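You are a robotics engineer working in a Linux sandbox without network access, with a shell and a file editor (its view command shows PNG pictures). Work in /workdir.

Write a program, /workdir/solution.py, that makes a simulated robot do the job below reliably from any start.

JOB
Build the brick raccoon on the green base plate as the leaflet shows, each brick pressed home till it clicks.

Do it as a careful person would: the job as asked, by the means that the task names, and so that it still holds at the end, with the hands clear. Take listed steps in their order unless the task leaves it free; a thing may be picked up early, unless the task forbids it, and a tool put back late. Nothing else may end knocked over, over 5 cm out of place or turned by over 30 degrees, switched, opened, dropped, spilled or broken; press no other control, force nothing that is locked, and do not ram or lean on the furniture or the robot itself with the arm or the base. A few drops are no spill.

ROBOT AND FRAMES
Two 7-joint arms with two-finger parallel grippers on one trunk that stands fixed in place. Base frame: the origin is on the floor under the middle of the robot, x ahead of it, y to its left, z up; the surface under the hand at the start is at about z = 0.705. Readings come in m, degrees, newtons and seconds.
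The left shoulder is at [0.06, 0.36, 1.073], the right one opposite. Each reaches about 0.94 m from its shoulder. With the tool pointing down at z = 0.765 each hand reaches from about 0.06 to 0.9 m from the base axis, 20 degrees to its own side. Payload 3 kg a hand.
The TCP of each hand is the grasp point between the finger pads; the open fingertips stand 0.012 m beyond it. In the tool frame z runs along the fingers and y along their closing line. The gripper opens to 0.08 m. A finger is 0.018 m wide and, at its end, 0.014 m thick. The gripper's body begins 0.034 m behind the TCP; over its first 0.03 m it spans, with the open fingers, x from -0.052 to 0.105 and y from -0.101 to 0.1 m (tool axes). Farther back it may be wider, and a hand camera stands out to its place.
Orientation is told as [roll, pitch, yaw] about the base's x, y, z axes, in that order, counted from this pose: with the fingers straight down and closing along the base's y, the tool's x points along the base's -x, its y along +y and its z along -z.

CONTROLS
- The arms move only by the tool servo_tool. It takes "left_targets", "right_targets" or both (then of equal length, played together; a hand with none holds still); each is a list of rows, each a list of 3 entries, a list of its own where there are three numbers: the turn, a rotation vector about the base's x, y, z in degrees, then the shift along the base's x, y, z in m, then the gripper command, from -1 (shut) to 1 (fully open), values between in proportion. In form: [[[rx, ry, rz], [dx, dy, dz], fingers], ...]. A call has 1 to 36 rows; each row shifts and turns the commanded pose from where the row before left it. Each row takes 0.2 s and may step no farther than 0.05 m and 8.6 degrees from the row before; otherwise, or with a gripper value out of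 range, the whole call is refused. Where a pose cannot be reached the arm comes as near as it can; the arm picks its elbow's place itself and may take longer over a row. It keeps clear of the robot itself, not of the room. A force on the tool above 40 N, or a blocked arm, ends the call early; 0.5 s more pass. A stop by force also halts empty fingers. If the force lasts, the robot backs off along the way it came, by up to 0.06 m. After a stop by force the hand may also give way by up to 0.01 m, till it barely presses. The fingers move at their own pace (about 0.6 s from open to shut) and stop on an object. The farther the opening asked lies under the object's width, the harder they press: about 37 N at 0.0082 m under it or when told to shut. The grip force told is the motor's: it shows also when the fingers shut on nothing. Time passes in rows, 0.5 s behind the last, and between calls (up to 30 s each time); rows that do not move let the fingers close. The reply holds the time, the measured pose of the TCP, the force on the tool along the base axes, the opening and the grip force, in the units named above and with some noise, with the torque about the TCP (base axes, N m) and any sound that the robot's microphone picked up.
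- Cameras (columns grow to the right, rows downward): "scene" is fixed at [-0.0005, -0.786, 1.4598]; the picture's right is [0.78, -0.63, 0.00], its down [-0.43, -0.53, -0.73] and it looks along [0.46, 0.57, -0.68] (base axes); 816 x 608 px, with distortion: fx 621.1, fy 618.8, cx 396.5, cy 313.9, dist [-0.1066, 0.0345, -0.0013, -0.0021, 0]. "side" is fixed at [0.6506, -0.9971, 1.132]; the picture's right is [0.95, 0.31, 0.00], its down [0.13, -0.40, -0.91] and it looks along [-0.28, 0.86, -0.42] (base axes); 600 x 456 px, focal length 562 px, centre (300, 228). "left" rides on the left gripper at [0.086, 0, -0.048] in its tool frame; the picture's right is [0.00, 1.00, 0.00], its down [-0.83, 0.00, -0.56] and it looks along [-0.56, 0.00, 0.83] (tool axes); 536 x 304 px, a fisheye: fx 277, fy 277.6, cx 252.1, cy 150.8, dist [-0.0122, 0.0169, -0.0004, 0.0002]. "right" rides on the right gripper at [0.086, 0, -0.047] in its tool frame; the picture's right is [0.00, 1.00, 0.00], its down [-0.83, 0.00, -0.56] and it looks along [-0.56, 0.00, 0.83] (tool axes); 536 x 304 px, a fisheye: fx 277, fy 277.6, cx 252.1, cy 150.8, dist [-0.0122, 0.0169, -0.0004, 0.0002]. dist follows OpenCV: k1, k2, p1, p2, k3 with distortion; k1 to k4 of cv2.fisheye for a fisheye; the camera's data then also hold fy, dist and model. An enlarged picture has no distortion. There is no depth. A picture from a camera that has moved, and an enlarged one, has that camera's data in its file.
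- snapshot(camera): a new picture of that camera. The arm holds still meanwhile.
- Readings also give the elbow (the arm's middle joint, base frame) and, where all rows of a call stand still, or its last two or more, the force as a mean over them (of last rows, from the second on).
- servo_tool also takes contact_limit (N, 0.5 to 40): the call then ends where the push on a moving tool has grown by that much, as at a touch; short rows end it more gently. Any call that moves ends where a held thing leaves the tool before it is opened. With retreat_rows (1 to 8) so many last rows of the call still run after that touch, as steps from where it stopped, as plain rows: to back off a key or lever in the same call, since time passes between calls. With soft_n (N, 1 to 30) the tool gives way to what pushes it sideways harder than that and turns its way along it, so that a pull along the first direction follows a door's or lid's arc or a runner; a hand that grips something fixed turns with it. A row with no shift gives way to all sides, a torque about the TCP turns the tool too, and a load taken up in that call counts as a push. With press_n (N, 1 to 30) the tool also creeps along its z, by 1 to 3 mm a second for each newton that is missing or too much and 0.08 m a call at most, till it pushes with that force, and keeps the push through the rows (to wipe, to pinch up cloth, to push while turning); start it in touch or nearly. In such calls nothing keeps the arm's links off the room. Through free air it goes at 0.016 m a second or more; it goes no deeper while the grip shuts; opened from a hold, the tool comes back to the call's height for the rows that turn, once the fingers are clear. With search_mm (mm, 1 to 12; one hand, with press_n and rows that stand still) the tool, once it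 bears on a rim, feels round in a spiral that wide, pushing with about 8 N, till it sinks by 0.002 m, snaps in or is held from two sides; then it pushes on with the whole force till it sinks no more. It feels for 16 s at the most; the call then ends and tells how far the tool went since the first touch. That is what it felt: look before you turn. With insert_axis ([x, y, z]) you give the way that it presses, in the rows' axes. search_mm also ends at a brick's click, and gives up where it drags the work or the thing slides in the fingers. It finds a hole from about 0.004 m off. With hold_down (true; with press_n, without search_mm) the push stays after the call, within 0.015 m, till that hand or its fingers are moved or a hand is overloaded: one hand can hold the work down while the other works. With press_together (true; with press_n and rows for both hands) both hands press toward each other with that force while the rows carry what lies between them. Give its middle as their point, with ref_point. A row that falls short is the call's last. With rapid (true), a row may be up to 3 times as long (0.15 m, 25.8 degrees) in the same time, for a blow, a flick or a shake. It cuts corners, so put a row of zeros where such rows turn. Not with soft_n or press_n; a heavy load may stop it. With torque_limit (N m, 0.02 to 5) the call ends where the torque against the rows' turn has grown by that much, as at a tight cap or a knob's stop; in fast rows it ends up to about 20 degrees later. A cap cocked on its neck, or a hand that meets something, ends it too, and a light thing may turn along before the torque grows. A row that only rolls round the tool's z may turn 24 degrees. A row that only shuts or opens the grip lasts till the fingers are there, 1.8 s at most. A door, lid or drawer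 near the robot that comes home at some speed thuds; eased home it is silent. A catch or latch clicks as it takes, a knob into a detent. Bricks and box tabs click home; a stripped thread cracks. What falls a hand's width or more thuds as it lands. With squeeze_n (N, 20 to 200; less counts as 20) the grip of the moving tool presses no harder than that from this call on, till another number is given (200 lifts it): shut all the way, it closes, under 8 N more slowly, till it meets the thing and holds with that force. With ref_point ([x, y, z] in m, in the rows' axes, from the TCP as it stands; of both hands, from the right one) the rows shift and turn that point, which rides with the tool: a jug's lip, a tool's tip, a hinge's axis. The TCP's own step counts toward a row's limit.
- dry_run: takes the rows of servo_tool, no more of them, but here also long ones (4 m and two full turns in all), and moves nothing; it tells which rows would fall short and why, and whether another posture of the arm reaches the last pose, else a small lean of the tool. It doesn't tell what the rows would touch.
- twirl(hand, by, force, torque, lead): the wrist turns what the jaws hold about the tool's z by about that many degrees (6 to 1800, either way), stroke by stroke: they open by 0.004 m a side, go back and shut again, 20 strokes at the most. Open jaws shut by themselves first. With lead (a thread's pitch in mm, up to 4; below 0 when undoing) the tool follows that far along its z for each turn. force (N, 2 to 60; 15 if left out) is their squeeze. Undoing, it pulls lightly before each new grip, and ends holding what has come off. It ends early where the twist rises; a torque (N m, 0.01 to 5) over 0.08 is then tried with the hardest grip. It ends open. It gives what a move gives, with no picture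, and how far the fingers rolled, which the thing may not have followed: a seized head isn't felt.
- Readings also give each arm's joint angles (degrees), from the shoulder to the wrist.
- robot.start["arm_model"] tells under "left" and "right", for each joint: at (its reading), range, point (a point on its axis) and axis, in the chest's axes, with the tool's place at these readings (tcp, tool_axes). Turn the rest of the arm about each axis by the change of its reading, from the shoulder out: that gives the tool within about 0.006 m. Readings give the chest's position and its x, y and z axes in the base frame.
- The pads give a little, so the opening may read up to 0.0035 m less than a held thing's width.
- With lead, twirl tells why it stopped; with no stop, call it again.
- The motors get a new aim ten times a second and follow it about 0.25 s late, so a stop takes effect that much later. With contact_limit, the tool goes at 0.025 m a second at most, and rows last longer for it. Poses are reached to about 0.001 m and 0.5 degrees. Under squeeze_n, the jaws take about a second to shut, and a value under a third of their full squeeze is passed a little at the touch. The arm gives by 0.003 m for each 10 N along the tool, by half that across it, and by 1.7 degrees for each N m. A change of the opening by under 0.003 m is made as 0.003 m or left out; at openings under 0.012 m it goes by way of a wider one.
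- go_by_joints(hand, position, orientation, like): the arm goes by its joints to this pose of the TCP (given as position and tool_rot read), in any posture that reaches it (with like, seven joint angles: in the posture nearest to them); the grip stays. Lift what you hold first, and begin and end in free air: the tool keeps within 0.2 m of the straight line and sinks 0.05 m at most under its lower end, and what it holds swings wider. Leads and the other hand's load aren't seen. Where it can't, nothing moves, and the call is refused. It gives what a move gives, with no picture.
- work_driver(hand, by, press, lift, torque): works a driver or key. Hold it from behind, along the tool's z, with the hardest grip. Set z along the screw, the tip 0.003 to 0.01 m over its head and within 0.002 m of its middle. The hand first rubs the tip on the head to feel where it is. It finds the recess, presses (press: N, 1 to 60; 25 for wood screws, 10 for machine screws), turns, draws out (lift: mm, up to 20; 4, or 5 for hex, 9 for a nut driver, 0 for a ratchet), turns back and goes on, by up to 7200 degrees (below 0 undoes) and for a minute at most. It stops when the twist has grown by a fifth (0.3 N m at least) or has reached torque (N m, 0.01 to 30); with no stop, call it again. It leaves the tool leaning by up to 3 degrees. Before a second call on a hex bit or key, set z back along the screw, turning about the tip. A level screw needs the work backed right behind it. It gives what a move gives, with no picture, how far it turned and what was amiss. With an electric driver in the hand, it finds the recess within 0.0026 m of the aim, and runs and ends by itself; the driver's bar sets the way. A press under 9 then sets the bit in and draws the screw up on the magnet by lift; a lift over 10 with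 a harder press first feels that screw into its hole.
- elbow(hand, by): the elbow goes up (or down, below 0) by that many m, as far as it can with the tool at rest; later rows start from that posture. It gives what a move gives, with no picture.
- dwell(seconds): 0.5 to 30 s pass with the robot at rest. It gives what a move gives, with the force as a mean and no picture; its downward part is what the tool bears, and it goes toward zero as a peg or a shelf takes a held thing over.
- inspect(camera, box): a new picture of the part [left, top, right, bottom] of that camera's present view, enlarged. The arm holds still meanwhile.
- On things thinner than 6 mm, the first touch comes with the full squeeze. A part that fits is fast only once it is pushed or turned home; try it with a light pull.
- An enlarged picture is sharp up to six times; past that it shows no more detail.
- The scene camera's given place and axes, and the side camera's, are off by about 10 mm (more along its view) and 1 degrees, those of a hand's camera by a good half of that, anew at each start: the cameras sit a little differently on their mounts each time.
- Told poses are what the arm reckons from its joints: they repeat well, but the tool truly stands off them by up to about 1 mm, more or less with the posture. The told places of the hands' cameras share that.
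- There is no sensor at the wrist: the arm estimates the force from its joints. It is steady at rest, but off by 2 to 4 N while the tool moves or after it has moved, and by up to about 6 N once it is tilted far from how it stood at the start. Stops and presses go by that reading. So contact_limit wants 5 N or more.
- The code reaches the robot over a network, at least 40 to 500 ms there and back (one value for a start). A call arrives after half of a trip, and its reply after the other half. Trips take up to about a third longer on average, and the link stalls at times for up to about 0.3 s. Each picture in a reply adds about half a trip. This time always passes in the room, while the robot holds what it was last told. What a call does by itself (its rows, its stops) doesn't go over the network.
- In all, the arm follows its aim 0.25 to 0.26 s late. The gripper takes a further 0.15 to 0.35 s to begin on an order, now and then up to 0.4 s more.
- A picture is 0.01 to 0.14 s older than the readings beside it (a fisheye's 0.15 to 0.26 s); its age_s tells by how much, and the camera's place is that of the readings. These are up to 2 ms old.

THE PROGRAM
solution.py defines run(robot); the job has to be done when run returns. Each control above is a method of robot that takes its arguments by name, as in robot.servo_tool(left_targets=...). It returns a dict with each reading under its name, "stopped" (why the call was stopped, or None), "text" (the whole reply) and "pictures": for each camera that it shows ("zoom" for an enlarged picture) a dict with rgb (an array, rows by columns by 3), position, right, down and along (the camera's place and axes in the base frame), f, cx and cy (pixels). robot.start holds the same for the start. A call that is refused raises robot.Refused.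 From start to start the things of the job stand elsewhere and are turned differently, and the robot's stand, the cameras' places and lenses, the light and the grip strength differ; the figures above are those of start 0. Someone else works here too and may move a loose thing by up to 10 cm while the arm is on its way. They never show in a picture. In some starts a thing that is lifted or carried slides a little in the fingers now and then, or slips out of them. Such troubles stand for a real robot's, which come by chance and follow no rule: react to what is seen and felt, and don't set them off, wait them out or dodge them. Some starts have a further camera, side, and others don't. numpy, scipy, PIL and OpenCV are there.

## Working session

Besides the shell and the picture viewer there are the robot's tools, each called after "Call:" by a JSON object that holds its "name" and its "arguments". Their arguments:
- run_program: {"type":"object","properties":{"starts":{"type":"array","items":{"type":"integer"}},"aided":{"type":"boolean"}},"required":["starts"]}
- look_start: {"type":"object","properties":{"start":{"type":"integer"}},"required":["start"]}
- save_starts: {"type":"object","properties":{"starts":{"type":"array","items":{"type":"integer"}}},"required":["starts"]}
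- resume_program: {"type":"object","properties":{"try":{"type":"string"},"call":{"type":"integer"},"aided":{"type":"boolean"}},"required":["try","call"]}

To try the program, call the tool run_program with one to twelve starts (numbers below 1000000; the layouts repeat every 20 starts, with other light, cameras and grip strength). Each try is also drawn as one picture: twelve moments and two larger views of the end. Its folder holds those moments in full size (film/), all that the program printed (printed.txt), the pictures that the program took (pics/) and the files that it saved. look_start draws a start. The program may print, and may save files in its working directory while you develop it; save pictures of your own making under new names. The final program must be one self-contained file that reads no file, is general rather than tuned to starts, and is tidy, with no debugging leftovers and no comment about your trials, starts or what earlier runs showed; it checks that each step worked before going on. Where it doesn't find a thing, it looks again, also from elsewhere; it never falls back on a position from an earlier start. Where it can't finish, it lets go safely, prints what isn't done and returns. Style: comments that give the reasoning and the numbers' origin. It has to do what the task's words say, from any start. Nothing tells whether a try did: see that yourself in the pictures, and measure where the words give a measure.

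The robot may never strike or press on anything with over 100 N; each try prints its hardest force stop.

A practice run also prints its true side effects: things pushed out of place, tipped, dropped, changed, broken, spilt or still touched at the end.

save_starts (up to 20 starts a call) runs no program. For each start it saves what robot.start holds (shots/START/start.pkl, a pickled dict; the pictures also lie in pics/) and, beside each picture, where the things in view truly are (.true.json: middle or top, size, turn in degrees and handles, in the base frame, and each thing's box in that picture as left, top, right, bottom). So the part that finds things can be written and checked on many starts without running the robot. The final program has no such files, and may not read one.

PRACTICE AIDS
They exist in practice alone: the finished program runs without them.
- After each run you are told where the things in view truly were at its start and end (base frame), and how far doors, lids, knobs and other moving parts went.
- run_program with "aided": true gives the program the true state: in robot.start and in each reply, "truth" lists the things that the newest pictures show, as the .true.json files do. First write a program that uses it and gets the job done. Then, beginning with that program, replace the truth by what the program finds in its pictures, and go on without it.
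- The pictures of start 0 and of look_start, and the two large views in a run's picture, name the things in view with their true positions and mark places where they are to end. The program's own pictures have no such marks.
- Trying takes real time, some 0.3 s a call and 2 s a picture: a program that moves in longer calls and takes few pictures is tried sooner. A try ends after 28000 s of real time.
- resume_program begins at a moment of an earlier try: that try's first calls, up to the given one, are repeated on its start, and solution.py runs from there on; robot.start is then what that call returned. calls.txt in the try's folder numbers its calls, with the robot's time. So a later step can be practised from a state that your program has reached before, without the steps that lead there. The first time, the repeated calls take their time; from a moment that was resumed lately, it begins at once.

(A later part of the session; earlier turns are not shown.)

```bash
cd /workdir && ls && wc -l src/*.py && cat src/60_build.py
```

```text
dev
mk.sh
pics
runs
shots
solution.py
src
start0
view
   162 src/10_geometry.py
    33 src/12_raccoon.py
   197 src/20_vision.py
   125 src/22_search.py
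   178 src/24_bricks.py
    80 src/26_table.py
   116 src/28_strays.py
   206 src/30_scene.py
   203 src/40_arm.py
   407 src/50_plan.py
   643 src/60_build.py
  2350 total


# ---- Doing the job

# Where a brick is tried, along the tool's x and y, if it lands on top of the studs. It finds its way onto them
# from about 0.8 mm off, and the pictures are least sure along x, toward the camera.
NUDGES = sorted(lattice(2.8 * MM, 1.4 * MM, step=0.7 * MM), key=lambda shift: norm(shift * [1, 1.5, 0]))
SEATED = 2 * MM         # a brick that is on its studs but not yet home stands 2.7 to 3.5 mm high
ENTERED = 3.8 * MM      # one that has landed on top of them stands 4.2 mm high
STUD_FORCE = 2.7        # newtons; each stud takes 2.5 to 2.7 to go in
FIRMEST_HELD = 24.0     # newtons; under a harder push the pads slide down the brick
FIRMEST = 29.0          # newtons; a step of the push and the jolts of rocking add to it, and at 40 the arm is stopped


# What a push came to: whether the brick clicked, whether the studs have at least taken it, and where the TCP was
# at the first touch.
Push = collections.namedtuple("Push", "clicked taken touch")


class Stuck(Exception):
    """The job can't go on."""


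def held_pose(view, arm, shape, expected, blockers):
    """Fit of the brick in the fingers. It can have slid along the pads and turned about the closing line only."""
    model, axes = MODELS[shape], arm.tool[:3, :3]
    starts = [spun(expected, a, axes[:, 1], arm.tool[:3, 3]) for a in (0, -4, 4, -8, 8, -13, 13, -19, 19, -26, 26)]
    shifts = lattice(12 * MM, 0, 10 * MM, MM) @ axes.T
    found = EdgeMaps(view, arm.tool[:3, 3], 0.45 * MM).best(model, starts, shifts, 3, blockers)
    fits = [fit_model(model, start, [view], [3 * MM, 0.7 * MM, 3 * MM, 0.1, 3, 0.2], axes, blockers=blockers)
            for start in [expected] + [T for _, T in found]]

    def merit(fit):
        """A turn that hides the studs' holes leaves few points, which fit too easily; those it loses count half."""
        return 0.5 + (fit.quality - 0.5) * min(1.0, len(fit.support) / max(len(fits[0].support), 1))

    # On a long brick, a fit one stud off is nearly as good; the grip as it was last seen has the benefit of the doubt.
    turned = max(fits, key=lambda fit: merit(fit) - 5 * norm(fit.pose[:3, 3] - expected[:3, 3]))
    # From the camera's side, 4 degrees of turn can look like 0.4 mm of shift. So the known turn stands unless
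    # it fits worse, and clearly so if the brick has not slid.
    start = pose(carry(turned.pose, model.middle) - expected[:3, :3] @ model.middle, expected[:3, :3])
    same = fit_model(model, start, [view], [3 * MM, 0.7 * MM, 3 * MM, 0.1, 0.03, 0.2], axes, blockers=blockers)
    slid = norm((same.pose - expected)[:3, 3]) > 1.8 * MM
    return same if merit(same) > merit(turned) - (0.08 if slid else 0.2) else turned


class Builder:
    """Does the job: looks the table over, then fetches and presses brick after brick."""

    def __init__(self, robot):
        self.link = Link(robot)
        self.arms = [Arm(self.link, "left"), Arm(self.link, "right")]
        self.active = None
        self.scene = self.planner = None
        self.move = None        # the move under way
        self.held = None        # its brick while that is in the hand, with its pose in the tool frame
        self.sightings = 0      # how many pictures have shown it so
        self.fresh = []         # the bricks seen from close by since anything was last touched
        self.hanging = False    # whether the last picture showed the building lifted by the held brick
        self.slipped = False    # whether any brick has fallen out of the fingers

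    # Moving about

    def park(self, arm):
        rest = tool_pose((0.42, arm.sign * 0.5, 1.05))
        if self.planner:
            arm.follow(self.planner.route(arm, rest, self.load()))
        else:
            arm.go(rest)
        if arm.wound_up:
            arm.unwind()
        arm.raise_elbow()

    def load(self):
        """Points of the held brick in the tool frame."""
        return carry(self.held.pose, self.held.solid.hull) if self.held else np.zeros((0, 3))

    def travel(self, arm, goal, opening=None, rest=1):
        """Go to a pose over all that is in the way. Only one arm is over the work at a time."""
        if self.active not in (None, arm):
            self.park(self.active)
        self.active = arm
        arm.opening = arm.opening if opening is None else opening
        arrived = arm.follow(self.planner.route(arm, goal, self.load()) + [goal] * rest)
        if not arrived and arm.wound_up:
            self.park(arm)
            arrived = arm.follow(self.planner.route(arm, goal, self.load()) + [goal] * rest)
        arm.raise_elbow()
        return arrived

    def rise(self, arm, by):
        return arm.go(pose(by * UP) @ arm.aim, pace=0.025)

    # Looking

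    def overlook(self, arm, point, radius=0.23):
        """A view from 0.36 m above. With the hand pitched by 20 degrees, the camera looks nearly straight down."""
        goal = arm.drawn_in(tool_pose((point[0] + 0.02, point[1], self.scene.table + 0.305), 0, 20))
        self.travel(arm, goal, None if self.held else WIDEST, rest=2)
        return Colours(arm.look(np.append(point[:2], self.scene.table), radius))

    @staticmethod
    def lifted_clear(tool, boxes):
        """The pose, raised till the open hand is 10 mm clear of the boxes."""
        while clearance(carry(tool, hand_points(WIDEST)), boxes) < 0.01:
            tool = pose(0.01 * UP) @ tool
        return tool

    def look_round(self, point):
        """Views of a point from four sides, 0.27 m off and 44 degrees from the vertical."""
        arm, views, boxes = self.arm_for(point), [], np.vstack([self.scene.boxes(), self.scene.clutter])
        for twist in (-135, -45, 45, 135):
            tool = tool_pose((0, 0, 0), arm.bearing(point) - 45 * arm.sign + twist, -10)
            camera = tool @ arm.mount
            tool = arm.drawn_in(pose(point - 0.27 * camera[:3, 2] - camera[:3, 3]) @ tool)
            self.travel(arm, self.lifted_clear(tool, boxes), WIDEST, rest=2)
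            views.append(Colours(arm.look(point, 0.085)))
        return views

    def find_plate(self):
        """A first place for the plate, from the left hand sweeping the middle of the table."""
        arm, table = self.arms[0], 0.705
        self.active = arm
        for x, y in ((0.62, 0.0), (0.55, 0.0), (0.62, 0.2), (0.6, -0.15), (0.42, 0.0)):
            arm.go(arm.drawn_in(tool_pose((x - 0.12, y + 0.1, 1.03), 0, 5)), rest=2)
            fit = find_bare_plate(arm.look(np.array([x, y, table]), 0.27), table)
            if fit:
                return pose(np.append(fit.pose[:2, 3], table), yaw=yaw_of(fit.pose))
        raise Stuck("the green plate was not found")

    def calibrate(self, arm):
        """Find how the arm's camera sits on its hand, from four slanted views of the bare plate."""
        for _ in range(3):
            plate, views, plates = self.scene.plate[:3, 3], [], []
            for yaw, pitch, roll in ((0, 0, 20), (-45, 12, 0), (0, 0, -20), (45, -12, 0)):
                tool = tool_pose((0, 0, 0), arm.bearing(plate) / 2 + yaw, pitch, roll)
                camera = tool @ arm.mount
                self.travel(arm, arm.drawn_in(pose(plate - 0.23 * camera[:3, 2] - camera[:3, 3]) @ tool), rest=2)
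                view = arm.look(plate, 0.115)
                fit = find_bare_plate(view, self.scene.table)
                if fit:
                    views.append(view)
                    plates.append(fit.pose)
            if len(views) == 4:
                correction, found, miss = solve_mount(views, plates)
                if miss < 0.6 * MM:
                    arm.correction, self.scene.plate = correction, found
                    return found[2, 3]
            # The views disagree: the plate may have been moved meanwhile.
            fit = find_bare_plate(self.overlook(arm, plate).view, self.scene.table)
            if fit:
                self.scene.plate = pose(np.append(fit.pose[:2, 3], self.scene.table), yaw=yaw_of(fit.pose))
        raise Stuck(f"the {arm.side} camera could not be calibrated on the plate")

    def survey(self):
        """Calibrate the cameras and find the plate, the trays, the bricks and what else stands on the table."""
        self.park(self.arms[1])
        scene = self.scene = Scene(self.find_plate())
        self.planner = Planner(scene, self.arms)
        levels, above, behind = [], [], []
        for arm in self.arms:
            levels.append(self.calibrate(arm))
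            plate = scene.plate[:3, 3]
            for y in (0.09, 0.3, 0.51):
                above.append((self.overlook(arm, plate + [-0.09, arm.sign * y, 0]), arm.fingers()))
            self.travel(arm, arm.drawn_in(tool_pose((plate[0] + 0.02, plate[1] + arm.sign * 0.25, 1.05))), rest=2)
            behind.append((Colours(arm.look(plate + [0.15, arm.sign * 0.25, 0], 0.33)), arm.fingers()))
        scene.table = scene.plate[2, 3] = np.mean(levels)
        scene.trays = find_trays([colours for colours, _ in above], plate - [0.05, 0, 0], scene.table)
        for colours, fingers in above:
            scene.notice(colours, fingers, lambda points: scene.work_area(points, 0.045))
        known = scene.parts() + [brick.part for brick in scene.loose]
        scene.set_clutter(find_clutter([(colours, known + fingers) for colours, fingers in above + behind],
                                       plate * [1, 0, 1], scene.table))
        self.planner.face()
        if scene.missing():
            self.scan(None, fallen=False)

    def arm_for(self, point):
        """The arm that is at work if it can look down on the point, or else the one on that side."""
        over = tool_pose((point[0], point[1], self.scene.table + 0.2))
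        if self.active and self.active.slack(over) > 0.02 and self.active.sign * point[1] > -0.2:
            return self.active
        return self.arms[int(point[1] < 0)]

    def study(self, point, doubted=None):
        """Look at a point from all round for the missing bricks, and for one there that may not stand as thought."""
        scene = self.scene
        sights = self.look_round(point)
        if doubted in scene.loose:
            scene.loose.remove(doubted)
            scene.name_colours()
        found = scene.find_fallen(sights, point)
        self.fresh += found
        if doubted and not doubted.stray and all(norm(doubted.middle - brick.middle) > 0.03 for brick in found):
            scene.loose.append(doubted)     # nothing fits better, so the sight from above stands
            scene.name_colours()

    def search(self, around=None):
        """Look for the missing bricks. Unless one has slipped, they most likely stand upright somewhere else."""
        if not self.slipped:
            self.scan(around, fallen=False)
        if self.slipped or self.scene.missing():
            self.scan(around, fallen=True)

    def scan(self, around, fallen):
        """Look the table over, beginning round a point, till no brick is missing; for fallen ones too if so told."""
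        scene, studied = self.scene, []
        rows = [np.mean([T[0, 3] for T in scene.trays] or [scene.plate[0, 3]]) + x for x in (-0.06, 0.06)]
        points = [np.array([x, y, scene.table]) for x in rows for y in (0.0, 0.28, 0.55, -0.28, -0.55)]
        if around is not None:
            points = [around] + sorted(points, key=lambda point: norm(point - around))
        for point in points:
            arm, before = self.arm_for(point), list(scene.loose)
            colours = self.overlook(arm, point, 0.2)
            if norm((point - scene.plate[:3, 3])[:2]) < 0.15:
                scene.find_again(colours, arm.fingers())
            seen, patches = scene.notice(colours, arm.fingers(), lambda points: scene.work_area(points, 0.07))
            if fallen:
                # From above, a brick on its side or top, or propped on a rim, can pass for an upright one.
                for brick in seen:
                    doubt = self.slipped or brick.quality < 0.75 or scene.missing()
                    if doubt and not any(map(brick.overlaps, before)):
                        self.study(brick.middle, brick)
                for places in (patches, scene.hiding_places()):
                    for place in sorted(places, key=lambda place: norm((place - point)[:2])):
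                        new = all(norm(place - other) > 0.045 for other in studied)
                        if scene.missing() and new and norm((place - point)[:2]) < 0.16:
                            studied.append(place)
                            self.study(place)
            if not scene.missing():
                return

    def examine(self, move):
        """Look at the move's brick and its neighbours from 0.1 m above, with the hand turned as it will grip."""
        arm, brick, scene = move.arm, move.brick, self.scene
        if arm.wound_up and arm is self.active:
            self.park(arm)
        if brick.stray:
            return self.recheck(brick)
        above = pose(0.09 * UP) @ brick.pose @ move.grip.pose
        self.travel(arm, self.lifted_clear(above, scene.boxes()), move.opening, rest=2)
        colours = Colours(arm.look(brick.middle, brick.solid.high[0] + 0.065))
        seen, _ = scene.notice(colours, arm.fingers(),
                               lambda points: np.linalg.norm(points - brick.middle, axis=-1) < 0.075)
        self.fresh += seen
        if any(other.overlaps(brick) for other in seen):
            return
        if brick in scene.loose:
            brick.stray = True      # its place isn't bare, so it may lie there some other way up
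            self.recheck(brick)
        else:
            self.search(brick.middle)

    def recheck(self, brick):
        """Study a brick that may lie any way up, and search for it if it isn't there."""
        self.study(brick.middle, brick)
        if self.scene.missing():
            self.search(brick.middle)

    def find_building(self, arm):
        """Find the plate again after it was moved."""
        plate = self.scene.plate[:3, 3]
        for shift in ((-0.03, 0, 0), (-0.08, 0.08, 0), (0.03, -0.08, 0)):
            colours = self.overlook(arm, plate + shift, 0.2)
            fit = self.scene.find_again(colours, self.in_the_way(arm))
            if fit:
                return fit
        raise Stuck("the plate was not found again")

    def in_the_way(self, arm):
        return arm.fingers() + ([(self.held.solid, arm.tool @ self.held.pose)] if self.held else [])

    # Handling

    def holding(self, move):
        """The pads give, so the opening reads up to 3.5 mm under the brick's width; they may also miss its studs."""
        least = 0.6 * HEIGHT if move.grip.askew else move.grip.width - 4 * MM - STUD_HEIGHT * move.brick.stray
< truncated lines 301-382 >
...ve.opening, 0)
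        detour = self.planner.shift(over, self.planner.stays_handy, [held])
        if detour is None:
            raise Stuck("no free spot to put a brick down on")
        self.set_down(detour)

    # Building

    def take_aim(self, arm, seat, colours, wary):
        """From a picture: the pose of the TCP with the held brick in its seat, or None if the building isn't there.

        wary: whether it may have been moved since it was last seen.
        """
        scene, blockers = self.scene, self.in_the_way(arm)
        fit = scene.track(colours, blockers)
        if not fit or wary and scene.rivalled(fit, colours, blockers):
            return None
        self.hanging = fit.pose[2, 3] > scene.table + 2.3 * MM
        # Brick and building are fitted in one picture, so most of the camera's error drops out between them.
        plate = scene.plate.copy()
        plate[2, 3] = scene.table if self.hanging else np.clip(fit.pose[2, 3], scene.table - MM, scene.table + MM)
        plate[:2, 3] = (carry(fit.pose, seat[:3, 3]) - plate[:3, :3] @ seat[:3, 3])[:2]
        return plate @ seat @ inverse(self.held.pose)

    def fit_to_press(self, move, seat):
        """Whether the brick still sits square in the fingers, and they will stay clear of the studs below."""
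        grip = inverse(self.held.pose)
        hand = carry(self.scene.plate @ seat @ grip, hand_points(move.grip.width + RELEASE))
        square = -grip[2, 2] > np.cos(np.radians(1.5))
        central = 4 * MM < grip[2, 3] - TIP < 12.5 * MM and norm(grip[:2, 3]) < 6 * MM
        return square and central and clearance(hand, self.scene.boxes()) > 0.8 * MM

    def place(self, move):
        """Bring the held brick to its slot and press it home. False if it has to be fetched anew.

        Each round begins with a picture: first from HOVER over the seat, then (low) from just over the studs.
        """
        arm, slot, scene = move.arm, move.slot, self.scene
        seat = inverse(scene.plate) @ move.goal
        away = sum(np.sign(slot.pose[0, 3] - other.pose[0, 3]) for other in scene.built
                   if other.step == slot.step and abs(other.pose[0, 3] - slot.pose[0, 3]) < 2.5 * PITCH)
        low, bumped, missed, unclear, dazzled = False, False, [], 0, 0
        for _ in range(30):
            if not low:
                self.travel(arm, pose(HOVER * UP) @ scene.plate @ seat @ inverse(self.held.pose))
            if not self.holding(move):
                self.lost(move)
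                return self.fell_into(slot)
            colours = self.sight(arm)
            unclear = 0 if self.measure_grip(arm, colours.view) else unclear + 1
            tool = self.take_aim(arm, seat, colours, wary=not low and not dazzled)
            hanging = (bumped or bool(missed)) and self.hanging
            if not hanging and (unclear > 1 or not self.fit_to_press(move, seat)):
                self.put_aside(move)
                return False
            if bumped and not hanging:
                self.find_building(arm)     # something is in the way, so it may not stand as it seemed to
                low = bumped = False
                continue
            # If the building keeps being lost from here though it hasn't moved, its last known place has to do.
            if tool is None and dazzled > 1:
                tool = scene.plate @ seat @ inverse(self.held.pose)
            if tool is None or not hanging and norm((tool - arm.tool)[:2, 3]) > 5 * MM:
                before = scene.plate
                if low:
                    self.rise(arm, HOVER)
                elif tool is None:
                    self.find_building(arm)
                unmoved = tool is None and norm((scene.plate - before)[:3, 3]) < 3 * MM
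                low, dazzled = False, dazzled + 1 if unmoved else 0
                continue
            # On the way down the brick keeps 1.2 mm off a neighbour, so as not to land on its edge.
            beside = pose(1.2 * MM * away * scene.plate[:3, 0]) @ tool
            if not low:
                way = [pose(height * UP) @ beside for height in (HOVER - 3 * MM, 7 * MM)]
                low, bumped = True, not arm.go(*way, contact_limit=8)
                if bumped and self.holding(move):
                    self.rise(arm, 4 * MM)      # if the brick has slid down onto its studs, the building comes along
                continue
            if hanging:
                # The studs had taken the brick after all, so it goes straight down from here.
                tool = pose(np.append(arm.tool[:2, 3], tool[2, 3]), arm.tool[:3, :3])
                push = self.press(arm, tool, len(slot.seats))._replace(taken=True)
            else:
                tool = blend(tool, beside, 0.15)
                untried = (shift for shift in NUDGES if all(norm(shift - miss) > 0.45 * MM for miss in missed))
                nudge = next(untried, NUDGES[0])
                arm.home_in(pose(5.5 * MM * UP) @ tool @ pose(nudge), 0.3 * MM, 4)
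                push = self.press(arm, tool @ pose(nudge), len(slot.seats))
            if push.taken and self.finish(move, seat, push.clicked):
                return True
            missed.append(carry(inverse(tool), push.touch) * [1, 1, 0])
            arm.go(pose(7 * MM * UP) @ beside)
        raise Stuck(f"could not seat {slot}")

    def tilts(self, gap, studs):
        """Turns of the tool, in its own frame, to follow a push that has ended this high without a click.

        Rocked across its two rows of studs, a brick goes down a row at a time, with half the force. That also
        closes a row that a straight push has left a hair high.
        """
        if not self.held:
            return [spun(np.eye(4), angle, axis, TIP * UP) for axis in np.eye(3)[:2] for angle in (2, -2)]
        rocks = [spun(np.eye(4), 1.5 * (-1) ** k, (1, 0, 0), self.held.pose[:3, 3]) for k in range(studs)]
        if self.held.shape == "slope" and gap < SEATED:
            # Once it is let go, a slope has no studs on its low side to push on; so that side is tipped down now.
            return [self.held.pose @ pose(axes=turn((0, 1, 0), 4)) @ inverse(self.held.pose)] + rocks
        return rocks if gap < ENTERED else []

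    def press(self, arm, tool, studs):
        """Push toward the pose that the tool has with the brick home, a few newtons more each call, and ease off.

        It ends at the click. The push stays within 10 N more than so many studs take; a harder one on a brick
        that stands askew only levers the joints below it open.
        """
        # Under load the arm gives away from its shoulder too, the more the lower it works. With this much
        # inward travel the sideways push on the building stays under 2 N.
        inward = unit((arm.shoulder - tool[:3, 3]) * [1, 1, 0]) * (0.7 * (arm.shoulder[2] - tool[2, 3]) + 0.09)
        idle, sounds, touch = arm.force[2], self.link.sounds, None
        most = min(FIRMEST_HELD if self.held else FIRMEST, idle + 10 + STUD_FORCE * studs)

        def push(depth, target=tool):
            load, before = max(0.0, depth + (arm.tool - tool)[2, 3] - 4 * MM), len(sounds)
            going = arm.go(pose(load * inward - depth * UP) @ target, pushing=True, pace=3 * MM)
            gap = (arm.tool - tool)[2, 3]
            # A click while the brick is still high comes from a joint farther down.
            return going, gap, len(sounds) > before and sounds[-1] == "click" and gap < SEATED

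        depth, pops = 0.0, sounds.count("pop")
        while True:
            going, gap, clicked = push(depth)
            going &= sounds.count("pop") == pops        # or else it stands on a neighbour and levers that up
            if touch is None and arm.force[2] - idle > 4:
                touch = arm.tool[:3, 3]
            if clicked or not going or not -SEATED < gap < 5.5 * MM or arm.force[2] > most:
                break
            depth += 2.2 * MM       # the arm is a spring of about 2 N a millimetre
        # Under load the hand leans by up to 0.9 degrees, which is made up for in rocking.
        level, sprung = pose(tool[:3, 3], tool[:3, :3] @ arm.tool[:3, :3].T @ tool[:3, :3]), depth + gap
        for tilt in self.tilts(gap, studs):
            if going and not clicked:
                going, gap, clicked = push(sprung - gap, level @ tilt)
        if not clicked and gap < 5.5 * MM:
            _, gap, clicked = push(max(0.0, -gap), pose(tool[:3, 3], arm.aim[:3, :3]))     # it may yet give way
        touch = arm.tool[:3, 3] if touch is None else touch
        taken = gap < SEATED or gap < ENTERED and touch[2] - arm.tool[2, 3] > 0.45 * MM
        arm.go(arm.tool, pushing=True, pace=6 * MM)
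        return Push(clicked, taken, touch)

    def thumb(self, slot):
        """Push on a brick's studs with the shut fingertips till something clicks.

        A brick clicks only with all its studs home at once, and twelve of them take more than the firmest push.
        So a long brick goes down an end at a time, by pushes one pitch off its middle, which take a quarter less.
        Farther out they would lever the other end up, or a joint below it.
        """
        for offset in (PITCH, -PITCH, 0.0) if slot.shape == "2x6" else (0.0,):
            arm, tool = self.planner.thumb(slot, offset, self.active)
            if arm and self.travel(arm, pose(8 * MM * UP) @ tool, SHUT, rest=3):
                before = len(self.link.sounds)
                self.press(arm, tool, len(slot.seats))
                self.rise(arm, 0.012)
                if self.link.sounds[before:][-1:] == ["click"]:
                    return True
                self.scene.track(self.sight(arm), arm.fingers())    # the plate creeps by up to 2 mm a push
        return False

    def shows_home(self, fit):
        """Whether a fit bears the newest brick out. At home over half of its edges match, 3 mm higher under a third."""
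        return fit is not None and fit.of(fit.part == len(self.scene.built)) > 0.4

    def see_home(self, slot, clicked):
        """Push a brick that stands free in its slot till it has clicked and is seen home; only then it counts."""
        scene = self.scene
        scene.count_built(len(scene.built) + 1)
        for _ in range(2):
            home = self.shows_home(scene.track(self.sight(self.active), self.active.fingers()))
            if home and clicked:
                return True
            clicked = self.thumb(slot) or clicked
        if home or clicked and self.shows_home(self.find_building(self.active)):
            return True
        if clicked:
            raise Stuck(f"{slot} clicked but is not seen in its place")
        scene.count_built(len(scene.built) - 1)
        return False

    def finish(self, move, seat, clicked):
        """Let go of a brick that the studs have taken and see it home. If that fails, take hold of it again."""
        arm, brick = move.arm, self.held
        self.let_go(move)
        self.rise(arm, 0.03)
        if self.see_home(move.slot, clicked):
            return True
        tool = pose(4 * MM * UP) @ self.scene.plate @ seat @ move.grip.pose
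        self.travel(arm, pose(0.03 * UP) @ tool, move.grip.width + RELEASE)
        arm.go(tool, contact_limit=9)
        arm.go(arm.aim, opening=SHUT)
        brick.pose = inverse(move.grip.pose)
        self.held, self.sightings = brick, 0
        return False

    def fell_into(self, slot):
        """Whether a brick has slipped right into the slot and gone home there. Lifted, it might lift the building."""
        scene = self.scene
        seat = carry(pose(SEATED * UP) @ scene.plate @ slot.pose, slot.solid.corners)
        for brick in scene.loose:
            apart = np.linalg.norm(carry(brick.pose, brick.solid.corners)[:, None] - seat, axis=2).min(1).max()
            if (brick.colour, brick.shape) == (slot.colour, slot.shape) and apart < 5 * MM:
                scene.loose.remove(brick)
                self.fresh = []
                return self.thumb(slot) and self.see_home(slot, True)
        return False

    def firm_up(self, due):
        """See that so many clicks have come, and one more for each pop; returns how many are surely missing.

        It pushes on the bricks that are free from above. The broadest go first, since a push on them reaches
        the most joints and can't lever any open.
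        """
        link = self.link
        for slot in sorted(self.scene.built[::-1], key=lambda slot: -len(slot.seats)):
            for _ in range(3):
                if link.joined >= due:
                    return due - link.joined
                if not self.thumb(slot):
                    break
        # A brick that bridges others pops once for each of them, even before it is home, but it clicks only once.
        # So pops are made good if a click has followed them and no push brings another.
        return min(due - link.joined, max(due - link.sounds.count("click"), link.sounds[-1:] == ["pop"]))

    def fill(self, slot):
        searches = 0
        for _ in range(24):
            move = self.planner.next_move(slot)
            if move is None:
                searches += 1
                if searches > 2:
                    raise Stuck(f"no brick within reach for {slot}")
                self.search()
            elif move.brick not in self.fresh:
                self.examine(move)
            elif self.pick(move):
                if not move.slot:
                    self.set_down(move)
                elif self.place(move):
                    return
        raise Stuck(f"too many tries for {slot}")

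    def build(self):
        missing = 0
        for slot in RACCOON[len(self.scene.built):]:
            self.fill(slot)
            missing = max(0, missing + self.firm_up(1))
            self.link.sounds.clear()
        if self.firm_up(missing) > 0:
            raise Stuck("a joint has not clicked")

    def withdraw(self):
        """Let go of what is still held, without a fall, and take the hands away from the work."""
        arm = self.active
        if self.held and self.hanging:
            arm.go(pose(-8 * MM * UP) @ arm.aim, contact_limit=6)
        elif self.held:
            with contextlib.suppress(Stuck):
                self.put_aside(self.move)
        if self.held:
            arm.go(pose(np.append(arm.aim[:2, 3], self.scene.table), arm.aim[:3, :3]), contact_limit=6)
            self.let_go(self.move)
            self.rise(arm, 0.03)
        self.park(arm)


def run(robot):
    builder = Builder(robot)
    try:
        builder.survey()
        builder.build()
        print("The raccoon is built; all its bricks have clicked.")
    except (Stuck, robot.Refused) as reason:
        built = builder.scene.built if builder.scene else []
        print(f"Not finished: {reason}.", *(f"Not built: {slot}." for slot in RACCOON if slot not in built), sep="\n")
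    with contextlib.suppress(Stuck, robot.Refused):
        builder.withdraw()
```

```bash
cd /workdir && sed -n 296,386p src/60_build.py
```

```text
            self.rise(arm, 0.04)
            if touched:
                self.recheck(brick)
            return False
        self.scene.loose.remove(brick)
        brick.stray |= move.grip.askew
        # The pads have turned the brick square to them and centred it; its lean about the closing line has stayed.
        lean = turn_vector(inverse(arm.tool)[:3, :3] @ tool[:3, :3])[1]
        brick.pose = pose(axes=turn((0, 1, 0), lean)) @ inverse(move.grip.pose)
        self.move, self.held, self.sightings = move, brick, 0
        return True

    def let_go(self, move):
        arm = move.arm
        arm.go(arm.aim, opening=move.grip.width + RELEASE, rest=1)
        self.held, self.hanging = None, False

    def lost(self, move):
        """The brick has slipped out and will lie somewhere below, unless the jaws have caught it by its studs."""
        arm = move.arm
        arm.go(arm.aim, opening=max(arm.width, move.grip.width) + RELEASE, rest=2)
        self.held, self.hanging, self.slipped, arm.opening = None, False, True, WIDEST
        self.search(arm.tool[:3, 3])

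    def sight(self, arm):
        """A view that takes in the held brick and what is under it: all from 12 to 66 degrees off the tool's axis."""
        return Colours(arm.look(carry(arm.tool, (0.01, 0, 0.045)), 0.06))

    def measure_grip(self, arm, view):
        """Update the held brick's pose in the fingers; False if it can't be made out."""
        brick = self.held
        fit = held_pose(view, arm, brick.shape, arm.tool @ brick.pose, arm.fingers() + self.scene.parts())
        if fit.quality < 0.4:
            return False
        # One picture tells the pose to about 0.4 mm. Unless the brick has slid, the mean of all counts.
        seen = inverse(arm.tool) @ fit.pose
        apart = np.linalg.norm(carry(seen, brick.solid.corners) - carry(brick.pose, brick.solid.corners), axis=1).max()
        self.sightings = self.sightings + 1 if apart < 1.8 * MM else 1
        brick.pose = blend(brick.pose, seen, 1 / min(self.sightings, 3))
        return True

    def set_down(self, move):
        """Put the held brick on the move's free spot."""
        arm, brick, scene = move.arm, self.held, self.scene
        self.travel(arm, pose(0.035 * UP) @ move.goal @ inverse(brick.pose), rest=2)
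        if self.holding(move):
            if not brick.stray and self.measure_grip(arm, self.sight(arm).view):
                hand = carry(move.goal @ inverse(brick.pose), hand_points(move.grip.width + RELEASE))
                if clearance(hand, scene.boxes()) < 0:
                    return self.put_aside(move)     # it has slid so that the hand has no room here
            arm.go(pose(0.3 * MM * UP) @ move.goal @ inverse(brick.pose), contact_limit=8)
        if not self.holding(move):
            return self.lost(move)
        self.let_go(move)
        self.rise(arm, 0.03)
        brick.pose, brick.quality = brick.solid.settled(move.goal, scene.floor_at(move.goal[:3, 3])), 0.0
        scene.loose.append(brick)
        if brick.stray:
            self.recheck(brick)

    def put_aside(self, move):
        """Put the held brick down wherever it can be taken anew."""
        arm, brick = move.arm, self.held
        over = Brick(brick.shape, arm.tool @ brick.pose, 1, 0, 0)
        held = Move(arm, over, move.grip._replace(pose=inverse(brick.pose)), move.opening, 0)
        detour = self.planner.shift(over, self.planner.stays_handy, [held])
        if detour is None:
            raise Stuck("no free spot to put a brick down on")
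        self.set_down(detour)

    # Building

    def take_aim(self, arm, seat, colours, wary):
        """From a picture: the pose of the TCP with the held brick in its seat, or None if the building isn't there.

        wary: whether it may have been moved since it was last seen.
        """
        scene, blockers = self.scene, self.in_the_way(arm)
        fit = scene.track(colours, blockers)
        if not fit or wary and scene.rivalled(fit, colours, blockers):
            return None
        self.hanging = fit.pose[2, 3] > scene.table + 2.3 * MM
        # Brick and building are fitted in one picture, so most of the camera's error drops out between them.
        plate = scene.plate.copy()
        plate[2, 3] = scene.table if self.hanging else np.clip(fit.pose[2, 3], scene.table - MM, scene.table + MM)
        plate[:2, 3] = (carry(fit.pose, seat[:3, 3]) - plate[:3, :3] @ seat[:3, 3])[:2]
        return plate @ seat @ inverse(self.held.pose)

    def fit_to_press(self, move, seat):
        """Whether the brick still sits square in the fingers, and they will stay clear of the studs below."""
        grip = inverse(self.held.pose)
```

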